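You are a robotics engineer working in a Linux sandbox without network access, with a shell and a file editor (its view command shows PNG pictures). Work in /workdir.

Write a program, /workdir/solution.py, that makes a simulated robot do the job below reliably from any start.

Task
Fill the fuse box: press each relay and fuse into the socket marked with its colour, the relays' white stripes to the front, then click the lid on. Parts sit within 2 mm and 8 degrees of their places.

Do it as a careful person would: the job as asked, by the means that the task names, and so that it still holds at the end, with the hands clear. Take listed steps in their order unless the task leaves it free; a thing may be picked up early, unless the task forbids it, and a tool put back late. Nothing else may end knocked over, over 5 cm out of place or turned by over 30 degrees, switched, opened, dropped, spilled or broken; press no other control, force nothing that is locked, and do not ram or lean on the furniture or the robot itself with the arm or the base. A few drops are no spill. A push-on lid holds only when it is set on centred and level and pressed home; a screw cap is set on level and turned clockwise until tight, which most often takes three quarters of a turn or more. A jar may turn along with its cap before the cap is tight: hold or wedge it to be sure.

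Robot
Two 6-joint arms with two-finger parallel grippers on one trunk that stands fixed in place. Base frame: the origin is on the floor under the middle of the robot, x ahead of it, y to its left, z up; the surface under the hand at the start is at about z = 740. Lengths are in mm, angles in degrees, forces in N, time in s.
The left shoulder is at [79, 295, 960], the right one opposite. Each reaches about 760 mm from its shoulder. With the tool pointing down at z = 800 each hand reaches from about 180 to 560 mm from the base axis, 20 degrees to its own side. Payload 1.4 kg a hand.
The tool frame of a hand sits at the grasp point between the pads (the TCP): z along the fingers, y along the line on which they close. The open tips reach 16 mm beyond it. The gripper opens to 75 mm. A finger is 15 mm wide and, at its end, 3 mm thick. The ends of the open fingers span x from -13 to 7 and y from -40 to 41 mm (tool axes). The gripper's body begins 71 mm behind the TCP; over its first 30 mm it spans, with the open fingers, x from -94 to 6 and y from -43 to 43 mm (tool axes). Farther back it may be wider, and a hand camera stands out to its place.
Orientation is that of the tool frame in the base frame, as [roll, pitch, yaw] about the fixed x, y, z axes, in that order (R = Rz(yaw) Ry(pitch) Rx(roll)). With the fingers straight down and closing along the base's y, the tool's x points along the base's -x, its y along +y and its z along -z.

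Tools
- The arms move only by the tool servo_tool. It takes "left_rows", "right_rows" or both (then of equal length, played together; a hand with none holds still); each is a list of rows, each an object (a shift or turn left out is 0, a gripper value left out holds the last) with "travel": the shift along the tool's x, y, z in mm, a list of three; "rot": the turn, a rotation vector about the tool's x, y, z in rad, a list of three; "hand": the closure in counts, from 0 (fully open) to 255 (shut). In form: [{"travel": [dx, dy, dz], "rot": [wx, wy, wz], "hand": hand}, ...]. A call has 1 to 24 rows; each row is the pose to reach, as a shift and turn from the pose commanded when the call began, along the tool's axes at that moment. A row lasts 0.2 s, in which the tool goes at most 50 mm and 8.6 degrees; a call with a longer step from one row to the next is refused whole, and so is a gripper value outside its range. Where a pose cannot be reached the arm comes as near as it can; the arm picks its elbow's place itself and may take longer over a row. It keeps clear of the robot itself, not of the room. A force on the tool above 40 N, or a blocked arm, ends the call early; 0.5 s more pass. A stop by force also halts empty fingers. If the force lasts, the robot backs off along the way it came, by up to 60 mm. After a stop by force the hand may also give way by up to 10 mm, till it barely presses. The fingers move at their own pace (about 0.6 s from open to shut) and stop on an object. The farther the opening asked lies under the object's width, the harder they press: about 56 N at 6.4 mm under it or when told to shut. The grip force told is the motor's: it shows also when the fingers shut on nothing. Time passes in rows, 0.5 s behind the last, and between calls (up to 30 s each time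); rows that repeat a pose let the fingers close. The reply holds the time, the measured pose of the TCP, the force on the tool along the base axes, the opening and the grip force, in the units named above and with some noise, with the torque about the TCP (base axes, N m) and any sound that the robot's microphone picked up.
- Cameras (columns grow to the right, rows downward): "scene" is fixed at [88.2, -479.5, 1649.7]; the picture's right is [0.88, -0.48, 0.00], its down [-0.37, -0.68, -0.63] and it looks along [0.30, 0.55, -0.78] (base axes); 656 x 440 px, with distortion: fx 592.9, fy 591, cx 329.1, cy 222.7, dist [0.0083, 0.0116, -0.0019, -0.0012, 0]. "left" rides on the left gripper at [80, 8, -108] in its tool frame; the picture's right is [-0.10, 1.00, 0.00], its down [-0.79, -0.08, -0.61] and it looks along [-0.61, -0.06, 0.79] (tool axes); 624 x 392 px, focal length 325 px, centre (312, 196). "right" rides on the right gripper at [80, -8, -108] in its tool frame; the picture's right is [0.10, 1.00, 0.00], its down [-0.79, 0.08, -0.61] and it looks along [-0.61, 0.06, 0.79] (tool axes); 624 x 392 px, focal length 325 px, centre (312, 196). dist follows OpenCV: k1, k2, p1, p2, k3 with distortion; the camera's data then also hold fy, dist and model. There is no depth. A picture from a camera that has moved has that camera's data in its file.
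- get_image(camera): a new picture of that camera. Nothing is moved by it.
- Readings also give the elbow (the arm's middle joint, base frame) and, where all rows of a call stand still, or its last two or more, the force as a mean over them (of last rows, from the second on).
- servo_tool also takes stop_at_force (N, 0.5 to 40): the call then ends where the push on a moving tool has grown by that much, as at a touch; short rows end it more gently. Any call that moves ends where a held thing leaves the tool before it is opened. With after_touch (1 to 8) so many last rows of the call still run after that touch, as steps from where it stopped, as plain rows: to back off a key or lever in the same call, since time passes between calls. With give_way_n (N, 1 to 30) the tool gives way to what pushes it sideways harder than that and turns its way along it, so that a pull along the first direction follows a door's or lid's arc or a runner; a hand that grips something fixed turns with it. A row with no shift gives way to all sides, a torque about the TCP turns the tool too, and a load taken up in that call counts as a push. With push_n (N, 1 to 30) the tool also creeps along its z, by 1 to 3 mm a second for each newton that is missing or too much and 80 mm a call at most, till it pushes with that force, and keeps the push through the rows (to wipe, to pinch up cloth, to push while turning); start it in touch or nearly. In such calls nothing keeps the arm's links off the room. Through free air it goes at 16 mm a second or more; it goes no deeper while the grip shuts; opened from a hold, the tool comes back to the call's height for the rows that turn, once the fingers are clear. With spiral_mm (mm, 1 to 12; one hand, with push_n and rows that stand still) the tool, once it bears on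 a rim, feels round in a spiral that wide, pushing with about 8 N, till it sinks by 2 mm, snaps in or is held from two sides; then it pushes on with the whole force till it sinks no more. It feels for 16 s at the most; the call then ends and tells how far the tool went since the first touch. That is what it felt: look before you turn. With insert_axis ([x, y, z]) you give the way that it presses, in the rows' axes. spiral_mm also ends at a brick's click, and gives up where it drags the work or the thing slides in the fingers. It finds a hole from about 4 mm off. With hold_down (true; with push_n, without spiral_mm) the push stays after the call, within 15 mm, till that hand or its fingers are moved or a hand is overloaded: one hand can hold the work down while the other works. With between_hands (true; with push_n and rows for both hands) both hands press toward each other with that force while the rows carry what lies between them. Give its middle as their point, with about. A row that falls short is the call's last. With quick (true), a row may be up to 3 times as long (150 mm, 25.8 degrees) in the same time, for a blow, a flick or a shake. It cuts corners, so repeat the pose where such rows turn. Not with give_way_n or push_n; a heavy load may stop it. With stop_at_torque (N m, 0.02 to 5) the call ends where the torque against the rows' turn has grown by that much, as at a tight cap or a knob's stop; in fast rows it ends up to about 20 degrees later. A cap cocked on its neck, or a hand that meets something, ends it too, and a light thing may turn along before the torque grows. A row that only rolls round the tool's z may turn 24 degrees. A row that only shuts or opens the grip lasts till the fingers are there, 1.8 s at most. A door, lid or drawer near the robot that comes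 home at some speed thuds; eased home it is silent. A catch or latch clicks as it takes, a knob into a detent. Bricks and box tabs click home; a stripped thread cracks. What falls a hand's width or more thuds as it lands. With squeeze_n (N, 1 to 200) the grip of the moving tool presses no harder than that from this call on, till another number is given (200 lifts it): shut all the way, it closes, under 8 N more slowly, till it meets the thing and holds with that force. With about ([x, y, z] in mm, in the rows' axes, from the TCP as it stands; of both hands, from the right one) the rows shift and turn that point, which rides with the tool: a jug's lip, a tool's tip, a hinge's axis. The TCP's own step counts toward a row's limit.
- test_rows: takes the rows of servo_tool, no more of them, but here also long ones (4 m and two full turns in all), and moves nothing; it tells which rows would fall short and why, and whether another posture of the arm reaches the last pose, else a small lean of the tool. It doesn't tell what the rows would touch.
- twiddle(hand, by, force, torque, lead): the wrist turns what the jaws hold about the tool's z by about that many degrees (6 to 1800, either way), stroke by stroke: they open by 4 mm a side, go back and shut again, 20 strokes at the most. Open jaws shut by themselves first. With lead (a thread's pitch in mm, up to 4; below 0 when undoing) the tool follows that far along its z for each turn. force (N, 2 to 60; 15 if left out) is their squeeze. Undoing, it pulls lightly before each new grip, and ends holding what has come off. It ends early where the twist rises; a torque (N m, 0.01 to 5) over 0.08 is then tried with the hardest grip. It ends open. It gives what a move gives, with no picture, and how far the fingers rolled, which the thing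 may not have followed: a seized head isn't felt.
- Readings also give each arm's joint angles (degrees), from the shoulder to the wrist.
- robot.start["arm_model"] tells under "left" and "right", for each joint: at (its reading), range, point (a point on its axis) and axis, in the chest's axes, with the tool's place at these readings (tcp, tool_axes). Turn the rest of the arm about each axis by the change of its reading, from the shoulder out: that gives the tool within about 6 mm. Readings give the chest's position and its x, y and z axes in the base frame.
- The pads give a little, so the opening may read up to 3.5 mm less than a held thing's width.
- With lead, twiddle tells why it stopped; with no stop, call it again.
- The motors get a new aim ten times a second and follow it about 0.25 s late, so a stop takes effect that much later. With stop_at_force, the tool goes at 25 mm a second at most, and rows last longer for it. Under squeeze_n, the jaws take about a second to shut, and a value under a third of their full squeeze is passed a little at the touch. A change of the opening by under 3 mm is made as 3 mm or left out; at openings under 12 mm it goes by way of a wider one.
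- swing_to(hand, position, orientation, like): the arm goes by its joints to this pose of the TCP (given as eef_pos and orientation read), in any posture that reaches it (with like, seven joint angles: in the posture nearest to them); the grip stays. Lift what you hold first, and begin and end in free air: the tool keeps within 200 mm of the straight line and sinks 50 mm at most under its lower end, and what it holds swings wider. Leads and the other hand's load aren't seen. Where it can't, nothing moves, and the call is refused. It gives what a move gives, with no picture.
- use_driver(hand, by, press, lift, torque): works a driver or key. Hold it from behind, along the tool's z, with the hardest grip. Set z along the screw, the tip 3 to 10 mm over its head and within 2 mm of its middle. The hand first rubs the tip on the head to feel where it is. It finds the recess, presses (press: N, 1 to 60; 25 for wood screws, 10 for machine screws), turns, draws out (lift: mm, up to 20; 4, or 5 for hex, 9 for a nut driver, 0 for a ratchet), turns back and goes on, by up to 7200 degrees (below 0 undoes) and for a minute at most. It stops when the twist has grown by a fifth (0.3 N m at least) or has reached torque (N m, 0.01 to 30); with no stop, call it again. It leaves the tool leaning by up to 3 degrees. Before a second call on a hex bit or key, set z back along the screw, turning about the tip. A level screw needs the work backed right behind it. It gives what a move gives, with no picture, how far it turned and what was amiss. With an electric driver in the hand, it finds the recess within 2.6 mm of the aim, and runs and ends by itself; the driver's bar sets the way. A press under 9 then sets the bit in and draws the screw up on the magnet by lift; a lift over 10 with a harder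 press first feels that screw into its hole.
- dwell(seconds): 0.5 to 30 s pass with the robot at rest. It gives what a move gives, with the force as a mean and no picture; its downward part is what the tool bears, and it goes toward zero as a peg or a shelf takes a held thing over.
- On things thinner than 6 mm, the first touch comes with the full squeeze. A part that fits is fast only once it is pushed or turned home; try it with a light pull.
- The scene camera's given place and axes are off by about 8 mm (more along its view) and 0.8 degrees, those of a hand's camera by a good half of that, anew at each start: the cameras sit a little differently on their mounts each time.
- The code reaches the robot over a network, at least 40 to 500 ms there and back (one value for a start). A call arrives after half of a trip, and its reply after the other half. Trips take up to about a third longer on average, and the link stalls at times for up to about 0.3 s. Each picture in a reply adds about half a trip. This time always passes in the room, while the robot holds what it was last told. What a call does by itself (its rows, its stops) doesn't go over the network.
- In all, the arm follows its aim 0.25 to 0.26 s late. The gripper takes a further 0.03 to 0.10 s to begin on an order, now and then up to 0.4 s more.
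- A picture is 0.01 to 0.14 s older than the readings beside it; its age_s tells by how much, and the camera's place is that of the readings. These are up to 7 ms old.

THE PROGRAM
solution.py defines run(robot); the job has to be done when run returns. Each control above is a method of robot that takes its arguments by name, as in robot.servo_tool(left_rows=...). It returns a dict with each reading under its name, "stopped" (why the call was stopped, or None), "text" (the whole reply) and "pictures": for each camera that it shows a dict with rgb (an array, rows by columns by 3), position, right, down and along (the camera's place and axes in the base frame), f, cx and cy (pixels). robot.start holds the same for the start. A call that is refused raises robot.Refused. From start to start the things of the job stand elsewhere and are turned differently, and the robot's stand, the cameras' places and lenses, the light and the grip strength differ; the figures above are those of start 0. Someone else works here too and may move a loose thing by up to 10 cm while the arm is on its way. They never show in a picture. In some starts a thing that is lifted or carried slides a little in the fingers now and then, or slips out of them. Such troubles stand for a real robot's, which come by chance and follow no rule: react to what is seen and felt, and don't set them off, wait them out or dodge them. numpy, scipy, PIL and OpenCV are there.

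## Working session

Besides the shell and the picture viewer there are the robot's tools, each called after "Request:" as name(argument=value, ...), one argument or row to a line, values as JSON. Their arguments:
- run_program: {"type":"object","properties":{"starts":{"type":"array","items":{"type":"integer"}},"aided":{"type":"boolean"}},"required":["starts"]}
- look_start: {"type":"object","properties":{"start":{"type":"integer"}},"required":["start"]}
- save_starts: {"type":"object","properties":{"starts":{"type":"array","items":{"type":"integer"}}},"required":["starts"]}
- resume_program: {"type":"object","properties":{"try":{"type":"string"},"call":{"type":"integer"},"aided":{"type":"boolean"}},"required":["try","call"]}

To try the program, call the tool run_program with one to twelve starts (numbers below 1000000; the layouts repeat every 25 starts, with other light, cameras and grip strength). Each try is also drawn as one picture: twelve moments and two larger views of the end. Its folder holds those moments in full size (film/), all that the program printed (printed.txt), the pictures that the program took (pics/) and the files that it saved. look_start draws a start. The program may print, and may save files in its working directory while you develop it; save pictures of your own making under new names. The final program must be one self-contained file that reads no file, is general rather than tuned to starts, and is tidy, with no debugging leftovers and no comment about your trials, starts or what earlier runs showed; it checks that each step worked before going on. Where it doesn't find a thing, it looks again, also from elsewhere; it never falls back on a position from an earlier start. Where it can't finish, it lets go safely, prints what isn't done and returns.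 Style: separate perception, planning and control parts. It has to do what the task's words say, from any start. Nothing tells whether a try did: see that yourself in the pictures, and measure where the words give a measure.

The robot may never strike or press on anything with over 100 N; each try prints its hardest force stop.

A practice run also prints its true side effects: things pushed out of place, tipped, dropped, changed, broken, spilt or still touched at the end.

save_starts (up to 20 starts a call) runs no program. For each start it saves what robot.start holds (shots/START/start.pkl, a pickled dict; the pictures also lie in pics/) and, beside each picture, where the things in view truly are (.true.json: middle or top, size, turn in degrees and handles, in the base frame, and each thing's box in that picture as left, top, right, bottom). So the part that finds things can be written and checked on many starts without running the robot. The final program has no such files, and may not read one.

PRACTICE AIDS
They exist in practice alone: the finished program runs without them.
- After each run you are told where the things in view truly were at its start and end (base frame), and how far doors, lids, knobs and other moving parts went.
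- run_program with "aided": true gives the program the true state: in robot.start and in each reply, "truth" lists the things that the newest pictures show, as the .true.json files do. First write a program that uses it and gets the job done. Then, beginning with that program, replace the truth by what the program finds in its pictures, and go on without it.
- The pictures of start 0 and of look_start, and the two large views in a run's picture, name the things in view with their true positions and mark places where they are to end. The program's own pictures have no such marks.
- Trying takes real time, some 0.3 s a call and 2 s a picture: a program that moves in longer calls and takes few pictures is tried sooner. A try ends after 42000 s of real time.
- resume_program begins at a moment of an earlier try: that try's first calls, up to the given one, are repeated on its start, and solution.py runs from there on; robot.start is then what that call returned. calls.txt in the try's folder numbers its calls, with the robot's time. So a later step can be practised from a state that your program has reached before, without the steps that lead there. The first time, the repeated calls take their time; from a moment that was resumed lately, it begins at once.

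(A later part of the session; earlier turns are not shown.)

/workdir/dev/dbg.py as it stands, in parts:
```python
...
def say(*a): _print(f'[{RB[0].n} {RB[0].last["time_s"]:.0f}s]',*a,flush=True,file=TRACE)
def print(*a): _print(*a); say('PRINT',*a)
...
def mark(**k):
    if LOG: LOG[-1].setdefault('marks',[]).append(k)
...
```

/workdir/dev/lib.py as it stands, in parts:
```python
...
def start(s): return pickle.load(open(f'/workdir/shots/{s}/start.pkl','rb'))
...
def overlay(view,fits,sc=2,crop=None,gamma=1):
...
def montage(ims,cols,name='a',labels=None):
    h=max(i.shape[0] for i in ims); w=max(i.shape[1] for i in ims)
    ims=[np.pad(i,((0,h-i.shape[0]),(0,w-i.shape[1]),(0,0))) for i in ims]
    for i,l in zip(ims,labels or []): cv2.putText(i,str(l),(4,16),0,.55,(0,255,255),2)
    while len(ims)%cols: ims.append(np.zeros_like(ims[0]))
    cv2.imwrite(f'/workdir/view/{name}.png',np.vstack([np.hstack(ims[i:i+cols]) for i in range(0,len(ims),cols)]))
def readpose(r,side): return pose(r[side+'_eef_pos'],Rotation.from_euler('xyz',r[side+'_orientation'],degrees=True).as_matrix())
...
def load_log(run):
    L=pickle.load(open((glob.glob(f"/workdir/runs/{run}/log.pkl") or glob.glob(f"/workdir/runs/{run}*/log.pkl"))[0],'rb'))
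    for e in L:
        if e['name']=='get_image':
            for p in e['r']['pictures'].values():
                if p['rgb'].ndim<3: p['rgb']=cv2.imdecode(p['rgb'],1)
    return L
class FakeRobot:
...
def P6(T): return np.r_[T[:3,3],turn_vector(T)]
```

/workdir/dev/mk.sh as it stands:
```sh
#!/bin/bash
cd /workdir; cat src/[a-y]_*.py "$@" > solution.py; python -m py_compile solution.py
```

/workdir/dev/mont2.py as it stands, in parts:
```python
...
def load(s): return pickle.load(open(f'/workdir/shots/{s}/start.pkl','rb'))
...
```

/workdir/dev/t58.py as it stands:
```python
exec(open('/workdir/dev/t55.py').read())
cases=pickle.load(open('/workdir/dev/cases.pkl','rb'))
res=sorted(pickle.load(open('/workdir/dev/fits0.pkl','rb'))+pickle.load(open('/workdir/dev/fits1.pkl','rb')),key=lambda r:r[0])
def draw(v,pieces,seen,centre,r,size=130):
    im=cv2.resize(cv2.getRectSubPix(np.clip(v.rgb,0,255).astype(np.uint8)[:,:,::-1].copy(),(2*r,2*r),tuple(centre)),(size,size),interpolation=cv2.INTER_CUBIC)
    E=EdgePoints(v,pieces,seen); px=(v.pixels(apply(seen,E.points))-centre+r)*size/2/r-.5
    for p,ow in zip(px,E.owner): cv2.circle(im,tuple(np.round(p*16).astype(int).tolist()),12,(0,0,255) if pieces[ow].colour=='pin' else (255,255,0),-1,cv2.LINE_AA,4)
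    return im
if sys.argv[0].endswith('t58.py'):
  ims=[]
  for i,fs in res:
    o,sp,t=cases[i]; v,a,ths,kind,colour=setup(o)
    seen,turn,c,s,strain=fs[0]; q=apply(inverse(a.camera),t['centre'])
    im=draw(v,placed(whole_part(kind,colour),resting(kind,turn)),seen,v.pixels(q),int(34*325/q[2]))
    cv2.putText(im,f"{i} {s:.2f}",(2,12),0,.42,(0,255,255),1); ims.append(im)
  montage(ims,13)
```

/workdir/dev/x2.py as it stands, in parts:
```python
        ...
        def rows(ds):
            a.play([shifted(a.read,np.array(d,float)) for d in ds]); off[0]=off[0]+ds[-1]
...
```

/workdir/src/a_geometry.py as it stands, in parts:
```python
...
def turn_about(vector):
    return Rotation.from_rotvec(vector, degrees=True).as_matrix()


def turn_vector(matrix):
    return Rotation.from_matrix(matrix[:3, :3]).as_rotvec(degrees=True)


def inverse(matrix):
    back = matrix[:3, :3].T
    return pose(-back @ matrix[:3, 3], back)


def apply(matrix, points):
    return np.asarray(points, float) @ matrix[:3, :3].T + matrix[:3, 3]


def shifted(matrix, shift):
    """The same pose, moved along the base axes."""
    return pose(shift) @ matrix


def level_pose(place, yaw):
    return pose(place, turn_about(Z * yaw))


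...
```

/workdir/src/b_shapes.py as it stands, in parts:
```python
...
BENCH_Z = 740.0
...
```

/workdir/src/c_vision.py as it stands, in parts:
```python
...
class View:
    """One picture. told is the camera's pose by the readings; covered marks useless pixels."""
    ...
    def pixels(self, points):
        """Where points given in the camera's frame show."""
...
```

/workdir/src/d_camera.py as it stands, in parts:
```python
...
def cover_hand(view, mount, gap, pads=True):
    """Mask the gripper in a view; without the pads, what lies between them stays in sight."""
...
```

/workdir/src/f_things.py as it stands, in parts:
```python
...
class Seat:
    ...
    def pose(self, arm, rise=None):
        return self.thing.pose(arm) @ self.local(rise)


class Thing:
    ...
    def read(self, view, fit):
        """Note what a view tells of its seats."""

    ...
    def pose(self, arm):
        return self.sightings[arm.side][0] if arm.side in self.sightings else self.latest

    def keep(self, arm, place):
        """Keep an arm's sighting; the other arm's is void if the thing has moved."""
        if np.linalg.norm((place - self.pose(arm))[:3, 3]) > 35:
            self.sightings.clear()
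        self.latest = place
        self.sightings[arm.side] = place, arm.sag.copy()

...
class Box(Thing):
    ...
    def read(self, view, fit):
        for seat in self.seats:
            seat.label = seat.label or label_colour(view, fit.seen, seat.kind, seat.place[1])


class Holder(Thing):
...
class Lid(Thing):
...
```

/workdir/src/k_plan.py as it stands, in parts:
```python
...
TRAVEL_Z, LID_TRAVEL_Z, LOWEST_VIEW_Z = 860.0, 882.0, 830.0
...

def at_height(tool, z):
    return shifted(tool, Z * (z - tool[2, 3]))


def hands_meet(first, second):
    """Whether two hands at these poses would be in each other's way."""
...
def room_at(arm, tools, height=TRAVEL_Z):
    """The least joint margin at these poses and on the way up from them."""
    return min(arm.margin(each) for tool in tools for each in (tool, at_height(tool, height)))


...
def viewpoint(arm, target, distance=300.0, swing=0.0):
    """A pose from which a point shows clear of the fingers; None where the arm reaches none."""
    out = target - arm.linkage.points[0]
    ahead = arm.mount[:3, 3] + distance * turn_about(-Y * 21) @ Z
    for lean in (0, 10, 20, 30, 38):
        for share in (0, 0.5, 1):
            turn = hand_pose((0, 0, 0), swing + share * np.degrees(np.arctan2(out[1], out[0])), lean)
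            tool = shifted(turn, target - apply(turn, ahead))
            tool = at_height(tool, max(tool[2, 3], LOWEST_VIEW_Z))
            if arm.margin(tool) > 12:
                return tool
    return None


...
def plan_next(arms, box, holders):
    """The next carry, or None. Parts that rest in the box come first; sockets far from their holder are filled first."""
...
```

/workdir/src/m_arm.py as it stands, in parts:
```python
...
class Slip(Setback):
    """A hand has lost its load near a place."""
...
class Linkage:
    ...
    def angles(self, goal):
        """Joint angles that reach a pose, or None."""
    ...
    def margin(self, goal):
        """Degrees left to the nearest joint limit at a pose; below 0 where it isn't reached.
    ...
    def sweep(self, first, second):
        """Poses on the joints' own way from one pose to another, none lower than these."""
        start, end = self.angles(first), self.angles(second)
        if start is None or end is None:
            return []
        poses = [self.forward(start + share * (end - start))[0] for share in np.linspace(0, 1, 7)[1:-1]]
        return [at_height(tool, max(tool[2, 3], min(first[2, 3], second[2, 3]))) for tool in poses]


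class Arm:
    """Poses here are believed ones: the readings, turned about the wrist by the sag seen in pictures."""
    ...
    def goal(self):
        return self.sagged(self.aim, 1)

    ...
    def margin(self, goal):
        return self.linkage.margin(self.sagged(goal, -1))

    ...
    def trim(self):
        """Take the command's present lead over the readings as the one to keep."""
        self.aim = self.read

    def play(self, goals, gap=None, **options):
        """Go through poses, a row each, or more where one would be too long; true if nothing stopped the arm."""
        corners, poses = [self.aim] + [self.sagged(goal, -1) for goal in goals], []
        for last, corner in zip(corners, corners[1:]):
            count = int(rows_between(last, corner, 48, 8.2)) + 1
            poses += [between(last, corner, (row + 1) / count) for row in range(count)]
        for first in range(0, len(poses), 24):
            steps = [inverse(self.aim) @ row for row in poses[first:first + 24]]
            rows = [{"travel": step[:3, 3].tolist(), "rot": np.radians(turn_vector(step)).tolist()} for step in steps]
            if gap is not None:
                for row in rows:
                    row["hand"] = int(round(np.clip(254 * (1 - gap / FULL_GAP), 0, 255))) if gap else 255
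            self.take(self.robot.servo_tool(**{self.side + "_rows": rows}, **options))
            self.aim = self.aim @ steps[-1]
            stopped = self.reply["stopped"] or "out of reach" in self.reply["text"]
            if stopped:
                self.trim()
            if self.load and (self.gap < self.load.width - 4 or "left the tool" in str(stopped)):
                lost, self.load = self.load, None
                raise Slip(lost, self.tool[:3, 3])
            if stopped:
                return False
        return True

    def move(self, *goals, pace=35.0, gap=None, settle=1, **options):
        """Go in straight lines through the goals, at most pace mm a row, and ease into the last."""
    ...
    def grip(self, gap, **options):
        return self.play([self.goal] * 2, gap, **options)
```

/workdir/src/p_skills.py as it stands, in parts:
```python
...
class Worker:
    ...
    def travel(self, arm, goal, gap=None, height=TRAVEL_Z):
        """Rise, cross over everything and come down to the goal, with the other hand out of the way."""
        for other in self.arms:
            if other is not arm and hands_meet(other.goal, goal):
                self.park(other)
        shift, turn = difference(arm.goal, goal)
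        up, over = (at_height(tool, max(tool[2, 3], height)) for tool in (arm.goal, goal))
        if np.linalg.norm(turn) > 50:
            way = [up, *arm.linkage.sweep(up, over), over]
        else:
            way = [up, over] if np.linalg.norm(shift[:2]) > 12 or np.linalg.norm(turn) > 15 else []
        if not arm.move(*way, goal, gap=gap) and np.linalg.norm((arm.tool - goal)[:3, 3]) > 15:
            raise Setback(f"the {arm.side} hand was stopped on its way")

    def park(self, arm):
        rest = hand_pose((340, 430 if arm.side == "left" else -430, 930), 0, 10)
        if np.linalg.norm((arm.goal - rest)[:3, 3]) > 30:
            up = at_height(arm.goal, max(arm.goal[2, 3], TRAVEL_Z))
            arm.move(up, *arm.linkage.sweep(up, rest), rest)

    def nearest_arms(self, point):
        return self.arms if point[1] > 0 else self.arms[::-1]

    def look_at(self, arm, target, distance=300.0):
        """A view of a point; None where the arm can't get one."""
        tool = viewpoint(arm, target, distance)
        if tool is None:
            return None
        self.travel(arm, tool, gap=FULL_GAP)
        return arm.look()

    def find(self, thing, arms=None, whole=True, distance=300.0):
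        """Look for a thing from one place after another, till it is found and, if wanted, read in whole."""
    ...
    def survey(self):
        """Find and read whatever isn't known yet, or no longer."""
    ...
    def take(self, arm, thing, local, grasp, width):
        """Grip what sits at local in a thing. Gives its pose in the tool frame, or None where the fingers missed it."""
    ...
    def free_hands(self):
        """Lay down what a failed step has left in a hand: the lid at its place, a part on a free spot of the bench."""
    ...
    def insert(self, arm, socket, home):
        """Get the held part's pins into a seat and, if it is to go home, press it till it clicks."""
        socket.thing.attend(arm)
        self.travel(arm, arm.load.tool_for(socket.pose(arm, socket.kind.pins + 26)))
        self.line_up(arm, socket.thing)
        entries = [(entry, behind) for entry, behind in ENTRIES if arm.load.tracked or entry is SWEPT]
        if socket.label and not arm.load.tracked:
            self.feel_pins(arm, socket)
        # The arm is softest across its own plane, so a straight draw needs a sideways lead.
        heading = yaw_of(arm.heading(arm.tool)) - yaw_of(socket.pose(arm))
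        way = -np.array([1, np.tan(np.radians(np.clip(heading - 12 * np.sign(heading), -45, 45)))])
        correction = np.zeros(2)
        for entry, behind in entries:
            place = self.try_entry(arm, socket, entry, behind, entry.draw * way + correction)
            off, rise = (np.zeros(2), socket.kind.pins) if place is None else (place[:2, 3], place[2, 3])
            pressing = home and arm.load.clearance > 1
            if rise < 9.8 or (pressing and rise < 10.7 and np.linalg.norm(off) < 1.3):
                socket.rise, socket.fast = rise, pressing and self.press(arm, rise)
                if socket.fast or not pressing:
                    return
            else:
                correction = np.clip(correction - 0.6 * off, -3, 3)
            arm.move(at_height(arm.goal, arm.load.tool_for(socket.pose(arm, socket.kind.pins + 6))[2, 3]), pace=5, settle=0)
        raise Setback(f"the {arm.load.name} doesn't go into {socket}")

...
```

View /workdir/view/a.png

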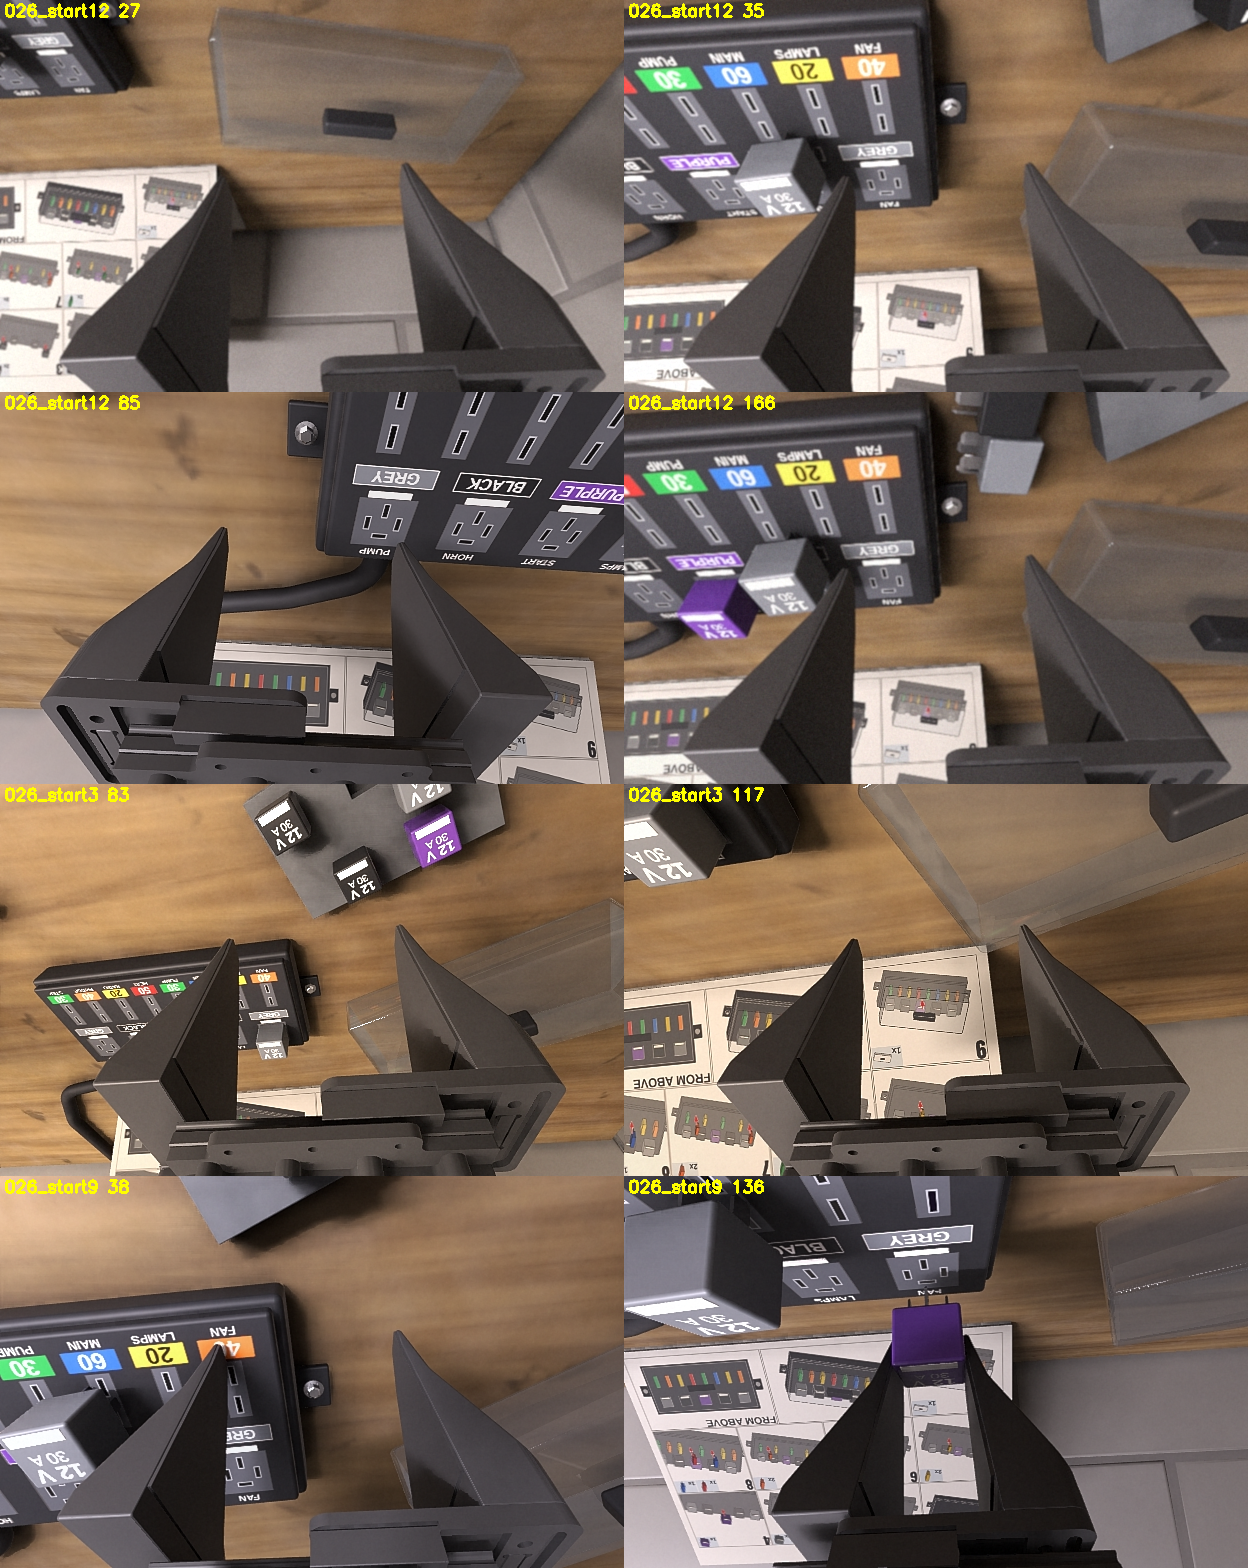

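```bash
cd /workdir; grep -n -B7 "fingers missed" runs/026_start2/trace.txt | cut -c1-200; cat dev/t59.py | head -50; cat > dev/t71.py <<'EOF'
exec(open('/workdir/dev/lib.py').read())
L=load_log('026_start9'); S=start(9); arm=Arm(FakeRobot(S),'left')
e=[e for e in L if e['n']==30][0]; T=readpose(e['last'],'left')
for i,r in enumerate(e['kw']['left_rows']):
    t=T@pose(r['travel'],Rotation.from_rotvec(r['rot']).as_matrix()); print(i+1,P6(t)[:3],arm.linkage.margin(t),arm.linkage.angles(t))
EOF
python dev/t71.py
```

```text
142-[252 597s]   seat relay place 1 of the fuse box (grey) grey rise 0.0 True
143-[256 602s]   identify [474.76 228.2  740.  ] [458.15 232.78 736.54   0.     0.    -2.07]
144-[256 602s] STRAY black relay (array([458.15, 232.78, 736.54,   0.  ,   0.  ,  -2.07]), 'pins', array([-0., -0., -1.])) [([465.0, 227.0, 759.0], -96.0, 0), ([428.0, 270.0, 759.0], -100.0, 0)]
145-[256 602s] REGRASP ('left', 28.0, 'yaw -2 lean 22', '->', 'relay place 2 of the fuse box', 36.0)
146-[258 614s]   see black relay left [458.59 233.25 741.61  -0.     0.    -2.05] sup 0.97 109 sag [2.21 2.49]
147-[260 616s]   see black relay left [458.99 234.46 741.11  -0.     0.    -1.88] sup 0.95 116 sag [2.39 2.51]
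148-[263 623s]   took None gap 44.1
149:[263 623s] PRINT Setback: the fingers missed the black relay.
exec(open('/workdir/dev/t58.py').read())
def greyness(v,pieces,seen):
    eye=inverse(seen)[:3,3]
    pts=np.vstack([apply(p.pose,np.outer(np.linspace(-.7,.7,5),p.half*Z)) for p in pieces if p.colour=='pin'])
    pts=pts[~pieces[0].hides(eye,pts,0.5)]
    if len(pts)<3: return 0.75
    c=v.colours(v.pixels(apply(seen,pts))[None])[0]
    return np.mean(purity(c)<0.2)
for i,fs in res:
    o,sp,t=cases[i]; v,a,ths,kind,colour=setup(o); sc=[]
    for seen,turn,c,s,strain in fs:
        pieces=placed(whole_part(kind,colour),resting(kind,turn)); g=greyness(v,pieces,seen)
        d=(a.camera@seen@resting(kind,turn))[:3,2]
        sc.append((c*s*s,c*s*s,g,d,s))
    b0=sc[0]; b=max(sc,key=lambda x:x[0]); rival=max([x for x in sc if x[3]@b[3]<0.8],key=lambda x:x[0],default=(0,))
    tilt=np.degrees(np.arccos(b[3][2]))
    if b0[3]@b[3]<0.8 or rival[0]>0.8*b[0] or abs(tilt-t['tilt'])>25: print(i,colour,kind.name,'true tilt',t['tilt'],'got %.0f'%tilt,'changed' if b0[3]@b[3]<0.8 else '','ratio %.2f grey %.2f sup %.2f'%(rival[0]/b[0],b[2],b[4]))
1 [482.24  16.8  895.89] 34.5689076518739 [ 34.55  45.15  61.06  53.43 100.22  32.8 ]
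2 [501.7   43.63 891.86] 36.11333848384938 [30.72 45.43 61.56 51.89 98.97 28.76]
3 [521.12  70.49 887.83] 37.05076129740293 [26.92 46.39 60.88 50.95 97.68 24.8 ]
4 [540.49  97.38 883.79] 37.32951630981151 [23.2  48.04 58.95 50.67 96.37 20.92]
5 [559.82 124.29 879.75] 36.86992988458686 [19.58 50.43 55.65 51.13 95.06 17.17]
6 [579.1  151.21 875.69] 35.516312565687926 [16.09 53.69 50.68 52.48 93.77 13.55]
7 [598.33 178.13 871.63] 32.8238479368309 [12.74 58.2  43.21 55.18 92.51 10.08]
8 [617.51 205.04 867.57] 19.451487886221027 [ 9.55 65.26 30.58 60.57 91.29  6.77]
9 [633.48 227.42 858.69] -90.0 None
10 [633.64 227.41 842.35] 4.536749407675511 [ 7.02 75.56 15.8  64.94 90.31  4.13]
11 [633.72 227.4  834.18] 10.899551528508505 [ 7.02 72.74 23.4  60.17 90.31  4.13]
12 [633.72 227.4  834.18] 10.899551528508505 [ 7.02 72.74 23.4  60.17 90.31  4.13]
```

```bash
cd /workdir; python - <<'EOF'
def sub(path, old, new, count=1):
    s=open(path).read()
    assert s.count(old)>=1, (path, old)
    open(path,'w').write(s.replace(old,new,count))
sub('src/m_arm.py','''            steps = [inverse(self.aim) @ row for row in poses[first:first + 24]]
''','''            batch = poses[first:first + 24]
            steps = [inverse(self.aim) @ row for row in batch]
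''')
sub('src/m_arm.py','self.aim = self.aim @ steps[-1]','self.aim = pose(batch[-1][:3, 3], turn_about(turn_vector(batch[-1])))')
sub('src/k_plan.py','''    return min(arm.margin(each) for tool in tools for each in (tool, at_height(tool, height)))''',
 '''    return min(arm.margin(each) for tool in tools for each in (tool, raised(tool, height)))''')
sub('src/m_arm.py','''[at_height(tool, max(tool[2, 3], min(first[2, 3], second[2, 3]))) for tool in poses]''','''[raised(tool, min(first[2, 3], second[2, 3])) for tool in poses]''')
sub('src/k_plan.py','''def at_height(tool, z):
    return shifted(tool, Z * (z - tool[2, 3]))


''','')
sub('src/a_geometry.py','''def level_pose(''','''def raised(matrix, z):
    """The same pose, lifted to a height if it is below that."""
    return shifted(matrix, Z * max(z - matrix[2, 3], 0))


def level_pose(''')
sub('src/k_plan.py','''            tool = shifted(turn, target - apply(turn, ahead))
            tool = at_height(tool, max(tool[2, 3], LOWEST_VIEW_Z))
            if arm.margin(tool) > 12:''','''            tool = raised(shifted(turn, target - apply(turn, ahead)), LOWEST_VIEW_Z)
            if room_at(arm, [tool]) > 12:''')
f='src/p_skills.py'
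sub(f,'''        up, over = (at_height(tool, max(tool[2, 3], height)) for tool in (arm.goal, goal))''','''        up, over = raised(arm.goal, height), raised(goal, height)''')
sub(f,'''up = at_height(arm.goal, max(arm.goal[2, 3], TRAVEL_Z))''','''up = raised(arm.goal, TRAVEL_Z)''')
sub(f,'''arm.move(at_height(arm.goal, arm.load''','''arm.move(raised(arm.goal, arm.load''')
EOF
grep -n at_height src/*.py
cat > dev/z_slip.py <<'EOF'

# experiment: lose parts on the way, as in a slip
import random
DROP=dict(go=False,rows=None,left=0,rng=None,kinds=(Relay,Fuse),chance=1.0,arm=None,every=False)
class Slippy:
    def __init__(s,arm): s.arm=arm; s.r=arm.robot
    def __getattr__(s,n): return getattr(s.r,n)
    def servo_tool(s,**kw):
        arm=s.arm; key=arm.side+'_rows'; rows=kw[key]
        if DROP['rows'] is None or not arm.load: return s.r.servo_tool(**kw)
        k=DROP['rows']
        if k>=len(rows): DROP['rows']-=len(rows); return s.r.servo_tool(**kw)
        DROP['rows']=None; load,arm.load=arm.load,None; rows=rows[:k+3]
        for r in rows[k:]: r['hand']=int(254*(1-min(load.width+8,75)/75))
        arm.take(s.r.servo_tool(**{key:rows})); arm.trim(); say('DROP',load.name,'row',k,arm.tool[:3,3])
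        arm.grip(0); raise Slip(load,arm.tool[:3,3])
_init=Worker.__init__
def init(w,robot):
    _init(w,robot); DROP['rng']=random.Random(int(robot.start['left_eef_pos'][0]*10)+DROP.get('seed',0))
    for a in w.arms: a.robot=Slippy(a)
Worker.__init__=init
_carry=Worker.carry
def carry(w,c):
    go=(DROP['every'] or c.source.thing is not w.box) and DROP['left']>0 and c.source.kind in DROP['kinds'] and DROP['rng'].random()<DROP['chance']
    DROP['rows']=DROP['rng'].randint(3,18) if go else None; DROP['left']-=go
    DROP['name']=f'{c.source.holds} {c.source.kind.name}'; DROP['from']=c.source.pose(c.arm)[:3,3]
    try: _carry(w,c)
    finally: DROP['rows']=None
Worker.carry=carry
EOF
cat > dev/z_data.py <<'EOF'

DROP.update(left=8,chance=0.55)
def _run(robot):
    w=Worker(robot); w.survey(); w.find(w.lid); rng=DROP['rng']; seen=[]
    for n in range(24):
        try:
            w.free_hands(); w.survey(); c=plan_next(w.arms,w.box,w.holders)
            if not c or DROP['left']==0: break
            w.carry(c)
        except Slip as e:
            name=DROP['name']; mid=(DROP['from']+e.place)/2; mid[2]=BENCH_Z
            def look(target,d):
                arm=w.nearest_arms(target)[0]
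                try: v=w.look_at(arm,target,d)
                except Setback as e: print(e); return
                if v is None: say('no viewpoint',d,target); return
                mark(what='stray',camera=arm.camera,mount=arm.mount,gap=arm.gap,balance=arm.balance,d=d,name=name,side=arm.side,target=target,
                     things=[(t.name,t.pose(arm),[(s.holds,s.rise) for s in t.seats]) for t in w.things])
            look(mid,300)
            seats=[apply(t.latest,(*s.place,0)) for t in w.things for s in t.seats if s.holds]
            cand=[t for t in RB[0].truth if t['name']==name and all(np.linalg.norm((np.array(t['centre'])-p)[:2])>20 or t['tilt']>20 for p in seats) and all(np.linalg.norm(np.array(t['centre'])-p)>4 for p in seen)]
            if not cand: say('  not in view',name); continue
            t=min(cand,key=lambda t:np.linalg.norm(np.array(t['centre'])-mid)); p=np.array(t['centre']); seen.append(p); say('  true',t['name'],t['centre'],t['yaw'],t['tilt'])
            mark(what='answer',t=t)
            for d in (300,200):
                look(p-Z*12+np.array([rng.uniform(-1,1),rng.uniform(-1,1),0])*(60 if d==300 else 10),d); mark(what='answer',t=t)
        except Setback as e: print(e)
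EOF
dev/mk.sh dev/dbg.py dev/z_slip.py dev/z_data.py
```

```text
(no output)
```

Request:
run_program(
  starts=[5,6,8,10,11,14],
  aided=true,
)

```text
start 5: the program ran to its end; ended at 630 s after 368 calls; force stops 0; side effects: none; picture: runs/027_start5/film.png
truly, at the start (base frame, mm): grey relay middle [354.0, 277.0, 767.0], turned -70.0 degrees; black relay middle [374.0, 222.0, 767.0], turned -70.0 degrees; purple relay middle [398.0, 324.0, 767.0], turned -70.0 degrees; black relay middle [418.0, 270.0, 767.0], turned -70.0 degrees; grey relay middle [334.0, 331.0, 767.0], turned -70.0 degrees; orange fuse middle [400.0, -200.0, 765.0], turned -113.0 degrees; yellow fuse middle [347.0, -178.0, 765.0], turned -113.0 degrees; blue fuse middle [347.0, -328.0, 765.0], turned -113.0 degrees; green fuse middle [311.0, -263.0, 765.0], turned -113.0 degrees; red fuse middle [365.0, -285.0, 765.0], turned -113.0 degrees; yellow fuse middle [329.0, -220.0, 765.0], turned -113.0 degrees; orange fuse middle [383.0, -243.0, 765.0], turned -113.0 degrees; green fuse middle [294.0, -305.0, 765.0], turned -113.0 degrees; fuse box lid middle [596.0, 365.0, 773.0], turned -93.0 degrees; fuse holder middle [347.0, -253.0, 750.0], turned -113.0 degrees; relay holder middle [381.0, 287.0, 750.0], turned -70.0 degrees
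truly, at the end (base frame, mm): grey relay middle [552.0, 18.0, 794.0], turned -88.0 degrees; black relay middle [553.0, 196.0, 754.0], turned 36.0 degrees; black relay middle [552.0, -31.0, 784.0], turned -90.0 degrees; orange fuse middle [498.0, 127.0, 781.0], turned -90.0 degrees; yellow fuse middle [498.0, -26.0, 781.0], turned -90.0 degrees; blue fuse middle [392.0, -270.0, 764.0], turned 171.0 degrees; green fuse middle [498.0, 35.0, 781.0], turned -90.0 degrees; red fuse middle [498.0, 5.0, 781.0], turned -90.0 degrees; yellow fuse middle [495.0, -80.0, 780.0], turned -93.0 degrees; green fuse middle [341.0, -230.0, 764.0], turned 168.0 degrees; fuse box lid middle [596.0, 365.0, 773.0], turned -93.0 degrees; fuse holder middle [345.0, -254.0, 750.0], turned -113.0 degrees; relay holder middle [381.0, 287.0, 750.0], turned -70.0 degrees
the green fuse doesn't go into fuse place 8 of the fuse box

start 6: the program ran to its end; ended at 462 s after 275 calls; force stops 0; side effects: none; picture: runs/027_start6/film.png
truly, at the start (base frame, mm): grey relay middle [354.0, 200.0, 767.0], turned -101.0 degrees; black relay middle [343.0, 143.0, 767.0], turned -101.0 degrees; purple relay middle [416.0, 218.0, 767.0], turned -101.0 degrees; black relay middle [406.0, 161.0, 767.0], turned -101.0 degrees; grey relay middle [365.0, 257.0, 767.0], turned -101.0 degrees; orange fuse middle [384.0, -145.0, 765.0], turned -100.0 degrees; yellow fuse middle [327.0, -135.0, 765.0], turned -100.0 degrees; blue fuse middle [360.0, -281.0, 765.0], turned -100.0 degrees; green fuse middle [311.0, -226.0, 765.0], turned -100.0 degrees; red fuse middle [368.0, -236.0, 765.0], turned -100.0 degrees; yellow fuse middle [319.0, -181.0, 765.0], turned -100.0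 degrees; orange fuse middle [376.0, -191.0, 765.0], turned -100.0 degrees; green fuse middle [303.0, -271.0, 765.0], turned -100.0 degrees; fuse box lid middle [616.0, 349.0, 773.0], turned -94.0 degrees; relay holder middle [382.0, 195.0, 750.0], turned -101.0 degrees; fuse holder middle [343.0, -208.0, 750.0], turned -100.0 degrees
truly, at the end (base frame, mm):

start 8: the program ran to its end; ended at 315 s after 196 calls; force stops 0; side effects: none; picture: runs/027_start8/film.png
truly, at the start (base frame, mm): grey relay middle [356.0, 262.0, 767.0], turned -80.0 degrees; black relay middle [365.0, 205.0, 767.0], turned -80.0 degrees; purple relay middle [408.0, 300.0, 767.0], turned -80.0 degrees; black relay middle [418.0, 243.0, 767.0], turned -80.0 degrees; grey relay middle [346.0, 319.0, 767.0], turned -80.0 degrees; orange fuse middle [480.0, -227.0, 765.0], turned -86.0 degrees; yellow fuse middle [422.0, -232.0, 765.0], turned -86.0 degrees; blue fuse middle [490.0, -365.0, 765.0], turned -86.0 degrees; green fuse middle [429.0, -324.0, 765.0], turned -86.0 degrees; red fuse middle [487.0, -319.0, 765.0], turned -86.0 degrees; yellow fuse middle [425.0, -278.0, 765.0], turned -86.0 degrees; orange fuse middle [483.0, -273.0, 765.0], turned -86.0 degrees; green fuse middle [432.0, -369.0, 765.0], turned -86.0 degrees; fuse box lid middle [578.0, 323.0, 773.0], turned -84.0 degrees; relay holder middle [384.0, 267.0, 750.0], turned -80.0 degrees; fuse holder middle [456.0, -298.0, 750.0], turned -86.0 degrees
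truly, at the end (base frame, mm): grey relay middle [552.0, -130.0, 784.0], turned -90.0 degrees; black relay middle [366.0, 154.0, 754.0], turned -54.0 degrees; purple relay middle [526.0, 70.0, 790.0], turned 180.0 degrees; black relay middle [496.0, 8.0, 790.0], turned -88.0 degrees; grey relay middle [346.0, 319.0, 767.0], turned -80.0 degrees; orange fuse middle [479.0, -228.0, 765.0], turned -86.0 degrees; yellow fuse middle [427.0, -118.0, 744.0], turned -172.0 degrees; blue fuse middle [491.0, -365.0, 765.0], turned -85.0 degrees; green fuse middle [429.0, -324.0, 765.0], turned -86.0 degrees; red fuse middle [487.0, -319.0, 765.0], turned -86.0 degrees; yellow fuse middle [498.0, 46.0, 781.0], turned -90.0 degrees; orange fuse middle [483.0, -274.0, 765.0], turned -86.0 degrees; green fuse middle [432.0, -369.0, 765.0], turned -86.0 degrees; fuse box lid middle [578.0, 323.0, 773.0], turned -84.0 degrees; fuse holder middle [456.0, -299.0, 750.0], turned -86.0 degrees; relay holder middle [384.0, 267.0, 750.0], turned -80.0 degrees
the relay holder has moved

start 10: the program ran to its end; ended at 658 s after 356 calls; force stops 0; side effects: none; picture: runs/027_start10/film.png
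truly, at the start (base frame, mm): grey relay middle [319.0, 270.0, 767.0], turned -61.0 degrees; black relay middle [348.0, 219.0, 767.0], turned -61.0 degrees; purple relay middle [356.0, 324.0, 767.0], turned -61.0 degrees; black relay middle [384.0, 273.0, 767.0], turned -61.0 degrees; grey relay middle [291.0, 321.0, 767.0], turned -61.0 degrees; orange fuse middle [369.0, -134.0, 765.0], turned -85.0 degrees; yellow fuse middle [311.0, -139.0, 765.0], turned -85.0 degrees; blue fuse middle [381.0, -272.0, 765.0], turned -85.0 degrees; green fuse middle [319.0, -231.0, 765.0], turned -85.0 degrees; red fuse middle [377.0, -226.0, 765.0], turned -85.0 degrees; yellow fuse middle [315.0, -185.0, 765.0], turned -85.0 degrees; orange fuse middle [373.0, -180.0, 765.0], turned -85.0 degrees; green fuse middle [323.0, -277.0, 765.0], turned -85.0 degrees; fuse box lid middle [630.0, 350.0, 773.0], turned -75.0 degrees; fuse holder middle [346.0, -205.0, 750.0], turned -85.0 degrees; relay holder middle [345.0, 284.0, 750.0], turned -61.0 degrees
truly, at the end (base frame, mm): grey relay middle [552.0, -80.0, 784.0], turned -90.0 degrees; black relay middle [551.0, 120.0, 784.0], turned -90.0 degrees; purple relay middle [358.0, 324.0, 767.0], turned -60.0 degrees; black relay middle [552.0, -30.0, 784.0], turned -90.0 degrees; grey relay middle [291.0, 320.0, 767.0], turned -61.0 degrees; orange fuse middle [368.0, -134.0, 765.0], turned -85.0 degrees; yellow fuse middle [508.0, -197.0, 744.0], turned 87.0 degrees; blue fuse middle [498.0, 66.0, 781.0], turned -90.0 degrees; green fuse middle [318.0, -230.0, 765.0], turned -85.0 degrees; yellow fuse middle [498.0, 96.0, 781.0], turned -90.0 degrees; orange fuse middle [498.0, 127.0, 781.0], turned -90.0 degrees; green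 fuse middle [438.0, -131.0, 744.0], turned -123.0 degrees; fuse box lid middle [630.0, 350.0, 773.0], turned -75.0 degrees; fuse holder middle [346.0, -206.0, 750.0], turned -85.0 degrees; relay holder middle [345.0, 284.0, 750.0], turned -61.0 degrees; leaflet middle [824.0, -20.0, 873.0], turned -90.0 degrees
the purple relay doesn't go into relay place 1 of the fuse box

start 11: the program ran to its end; ended at 684 s after 374 calls; force stops 0; side effects: none; picture: runs/027_start11/film.png
truly, at the start (base frame, mm): grey relay middle [369.0, 274.0, 767.0], turned -83.0 degrees; black relay middle [376.0, 216.0, 767.0], turned -83.0 degrees; purple relay middle [423.0, 310.0, 767.0], turned -83.0 degrees; black relay middle [430.0, 252.0, 767.0], turned -83.0 degrees; grey relay middle [362.0, 332.0, 767.0], turned -83.0 degrees; orange fuse middle [510.0, -203.0, 765.0], turned -117.0 degrees; yellow fuse middle [459.0, -176.0, 765.0], turned -117.0 degrees; blue fuse middle [448.0, -326.0, 765.0], turned -117.0 degrees; green fuse middle [417.0, -258.0, 765.0], turned -117.0 degrees; red fuse middle [469.0, -285.0, 765.0], turned -117.0 degrees; yellow fuse middle [438.0, -217.0, 765.0], turned -117.0 degrees; orange fuse middle [490.0, -244.0, 765.0], turned -117.0 degrees; green fuse middle [396.0, -299.0, 765.0], turned -117.0 degrees; fuse box lid middle [565.0, 335.0, 773.0], turned -85.0 degrees; relay holder middle [397.0, 278.0, 750.0], turned -83.0 degrees; fuse holder middle [453.0, -251.0, 750.0], turned -117.0 degrees
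truly, at the end (base frame, mm): grey relay middle [552.0, -80.0, 784.0], turned -89.0 degrees; black relay middle [552.0, -30.0, 784.0], turned -90.0 degrees; purple relay middle [540.0, 53.0, 795.0], turned -89.0 degrees; black relay middle [431.0, 253.0, 767.0], turned -86.0 degrees; grey relay middle [552.0, 120.0, 783.0], turned -91.0 degrees; orange fuse middle [530.0, 10.0, 780.0], turned 177.0 degrees; yellow fuse middle [498.0, -26.0, 781.0], turned -90.0 degrees; blue fuse middle [598.0, -221.0, 744.0], turned 170.0 degrees; green fuse middle [498.0, 35.0, 781.0], turned -90.0 degrees; red fuse middle [498.0, 5.0, 781.0], turned -90.0 degrees; yellow fuse middle [526.0, -124.0, 760.0], turned -90.0 degrees; orange fuse middle [498.0, 127.0, 781.0], turned -90.0 degrees; green fuse middle [498.0, -87.0, 781.0], turned -90.0 degrees; fuse box lid middle [565.0, 335.0, 773.0], turned -85.0 degrees; fuse holder middle [454.0, -251.0, 750.0], turned -117.0 degrees; relay holder middle [397.0, 278.0, 750.0], turned -83.0 degrees

start 14: the program ran to its end; ended at 498 s after 271 calls; force stops 0; side effects: none; picture: runs/027_start14/film.png
truly, at the start (base frame, mm): black relay middle [456.0, 113.0, 767.0], turned -70.0 degrees; black relay middle [501.0, 160.0, 767.0], turned -70.0 degrees; grey relay middle [416.0, 222.0, 767.0], turned -70.0 degrees; orange fuse middle [570.0, -321.0, 765.0], turned -112.0 degrees; yellow fuse middle [517.0, -299.0, 765.0], turned -112.0 degrees; blue fuse middle [519.0, -449.0, 765.0], turned -112.0 degrees; green fuse middle [482.0, -385.0, 765.0], turned -112.0 degrees; red fuse middle [536.0, -406.0, 765.0], turned -112.0 degrees; yellow fuse middle [499.0, -342.0, 765.0], turned -112.0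 degrees; orange fuse middle [553.0, -364.0, 765.0], turned -112.0 degrees; green fuse middle [465.0, -427.0, 765.0], turned -112.0 degrees; fuse box lid middle [620.0, 220.0, 773.0], turned -90.0 degrees; relay holder middle [463.0, 177.0, 750.0], turned -70.0 degrees; fuse holder middle [518.0, -374.0, 750.0], turned -112.0 degrees
truly, at the end (base frame, mm): grey relay middle [552.0, -180.0, 784.0], turned -90.0 degrees; black relay middle [331.0, -57.0, 754.0], turned -126.0 degrees; purple relay middle [555.0, 21.0, 795.0], turned -90.0 degrees; black relay middle [552.0, -130.0, 783.0], turned -90.0 degrees; orange fuse middle [498.0, 27.0, 781.0], turned -90.0 degrees; yellow fuse middle [501.0, -101.0, 780.0], turned -99.0 degrees; blue fuse middle [498.0, -34.0, 781.0], turned -90.0 degrees; green fuse middle [498.0, -65.0, 781.0], turned -90.0 degrees; red fuse middle [536.0, -406.0, 765.0], turned -112.0 degrees; yellow fuse middle [496.0, -133.0, 782.0], turned -75.0 degrees; orange fuse middle [498.0, -156.0, 781.0], turned -90.0 degrees; green fuse middle [395.0, -167.0, 744.0], turned -140.0 degrees; fuse box lid middle [620.0, 220.0, 773.0], turned -90.0 degrees; fuse holder middle [518.0, -373.0, 750.0], turned -112.0 degrees; relay holder middle [463.0, 178.0, 750.0], turned -70.0 degrees; leaflet middle [804.0, -102.0, 873.0], turned -91.0 degrees
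```

```bash
cd /workdir; grep -h -E "DROP|true|not in view|PRINT|CRASH|no viewpoint" runs/027_start*/trace.txt | cut -c1-110 | sed 's/  */ /g' | awk '/DROP/{printf "\n%s %s r%s:",$4,$5,$7; next}{$1="";$2=""; printf "%s",$0}' | head -60; cat > dev/t72.py <<'EOF'
exec(open('/workdir/dev/lib.py').read())
class A: pass
def build():
    out=[]
    for d in sorted(glob.glob('/workdir/runs/027_start*')):
        L=load_log(os.path.basename(d))
        for e in L:
            ms=e.get('marks',[]); m=[x for x in ms if x['what']=='stray']; a=[x for x in ms if x['what']=='answer']
            if m: out.append(dict(run=os.path.basename(d),n=e['n'],pic=list(e['r']['pictures'].values())[0],truth=e['r']['truth'],t=a[0]['t'] if a else None,**m[0]))
    pickle.dump(out,open('/workdir/dev/strays27.pkl','wb'))
if not os.path.exists('/workdir/dev/strays27.pkl'): build()
D=pickle.load(open('/workdir/dev/strays27.pkl','rb'))
def setup(o):
    v=View(o['pic'],o['balance']); cover_hand(v,o['mount'],o['gap'])
    a=A(); a.camera=o['camera']; a.side=o['side']; a.sag=np.zeros(3)
    ths=[Box(),Holder(Relay),Holder(Fuse),Lid()]
    for t,(n,p,seats) in zip(ths,o['things']):
        t.keep(a,p)
        for s,(h,r) in zip(t.seats,seats): s.holds,s.rise=h,r
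    colour,k=o['name'].split(); return v,a,ths,(Relay if k=='relay' else Fuse),colour
def crop(o,v,w=70):
    c=v.pixels(apply(inverse(o['camera']),np.array(o['t']['centre']))[None])[0].astype(int); c=np.clip(c,w,(624-w,392-w))
    return (c[0]-w,c[1]-w,c[0]+w,c[1]+w)
if __name__=='__main__' and sys.argv[0].endswith('t72.py'):
    ims=[];labs=[]
    for i,o in enumerate(D):
        if o['d']==200 and o['t']:
            v=setup(o)[0]; x=crop(o,v,80); ims.append(overlay(v,[],1,x)); labs.append(f"{i} {o['name'][:9]} t{o['t']['tilt']}")
    montage(ims,8,'a',labs); print(len(ims))
EOF
python dev/t72.py
```

```text
black relay r11:  true black relay [555.0, 119.0, 795.0] -90.0 0  PRINT the purple relay doesn't go into relay place 1 of the fuse box
purple relay r3:  true purple relay [358.0, 324.0, 767.0] -60.0 0
green fuse r1:  true green fuse [318.0, -230.0, 765.0] -85.0 0  no viewpoint 300 [ 262.51 -174.57 753. ]
green fuse r6:  true green fuse [438.0, -131.0, 744.0] -123.0 90
yellow fuse r10:  true yellow fuse [508.0, -197.0, 744.0] 87.0 90
orange fuse r3:  true orange fuse [368.0, -134.0, 765.0] -85.0 0
black relay r0:  true black relay [431.0, 253.0, 767.0] -86.0 0
purple relay r11:  true purple relay [540.0, 53.0, 795.0] -89.0 0
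orange fuse r10:  true orange fuse [499.0, -2.0, 780.0] -94.0 90
yellow fuse r4:  true yellow fuse [526.0, -124.0, 760.0] -90.0 133
blue fuse r6:  true blue fuse [598.0, -221.0, 744.0] 170.0 90
grey relay r3:  true grey relay [418.0, 222.0, 767.0] -64.0 0
black relay r8:  true black relay [482.0, -63.0, 790.0] -77.0 90
purple relay r0:  true purple relay [555.0, 21.0, 795.0] -90.0 0
yellow fuse r8:  true yellow fuse [498.0, -92.0, 780.0] 92.0 90
yellow fuse r8:  true yellow fuse [496.0, -127.0, 781.0] -69.0 76
red fuse r1:  true red fuse [536.0, -406.0, 765.0] -112.0 0
green fuse r7:  true green fuse [395.0, -167.0, 744.0] -140.0 90
grey relay r12:  true grey relay [552.0, 18.0, 794.0] -88.0 6
grey relay r3:  true grey relay [337.0, 332.0, 767.0] -59.0 0
black relay r11:  true black relay [553.0, 196.0, 754.0] 36.0 90
purple relay r4:  true purple relay [398.0, 324.0, 767.0] -69.0 0
yellow fuse r11:  true yellow fuse [495.0, -80.0, 780.0] -95.0 90
blue fuse r5:  true blue fuse [385.0, -267.0, 764.0] 122.0 90  PRINT the green fuse doesn't go into fuse place 8 of the fuse box
green fuse r3:  true green fuse [341.0, -230.0, 764.0] 168.0 90
grey relay r4:  true grey relay [384.0, 64.0, 759.0] 67.0 180
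grey relay r8:  not in view grey relay
black relay r4:  true black relay [346.0, 143.0, 767.0] -106.0 0  no viewpoint 300 [292.76 171.95 755. ]
green fuse r6:  true green fuse [592.0, -183.0, 744.0] -77.0 90
red fuse r4:  true red fuse [368.0, -236.0, 765.0] -102.0 0
yellow fuse r3:  not in view yellow fuse
orange fuse r2:  not in view orange fuse
black relay r4:  true black relay [366.0, 154.0, 754.0] -54.0 90
black relay r10:  true black relay [496.0, 8.0, 790.0] -88.0 90
purple relay r12:  true purple relay [525.0, 65.0, 790.0] 180.0 90  PRINT the relay holder has moved
orange fuse r1:  true orange fuse [479.0, -228.0, 765.0] -86.0 0
orange fuse r3:  true orange fuse [483.0, -274.0, 765.0] -86.0 0
yellow fuse r4:  true yellow fuse [427.0, -118.0, 744.0] -172.0 90
blue fuse r0:  true blue fuse [491.0, -365.0, 765.0] -85.0 0
green fuse r0:  true green fuse [429.0, -324.0, 765.0] -86.0 037
```

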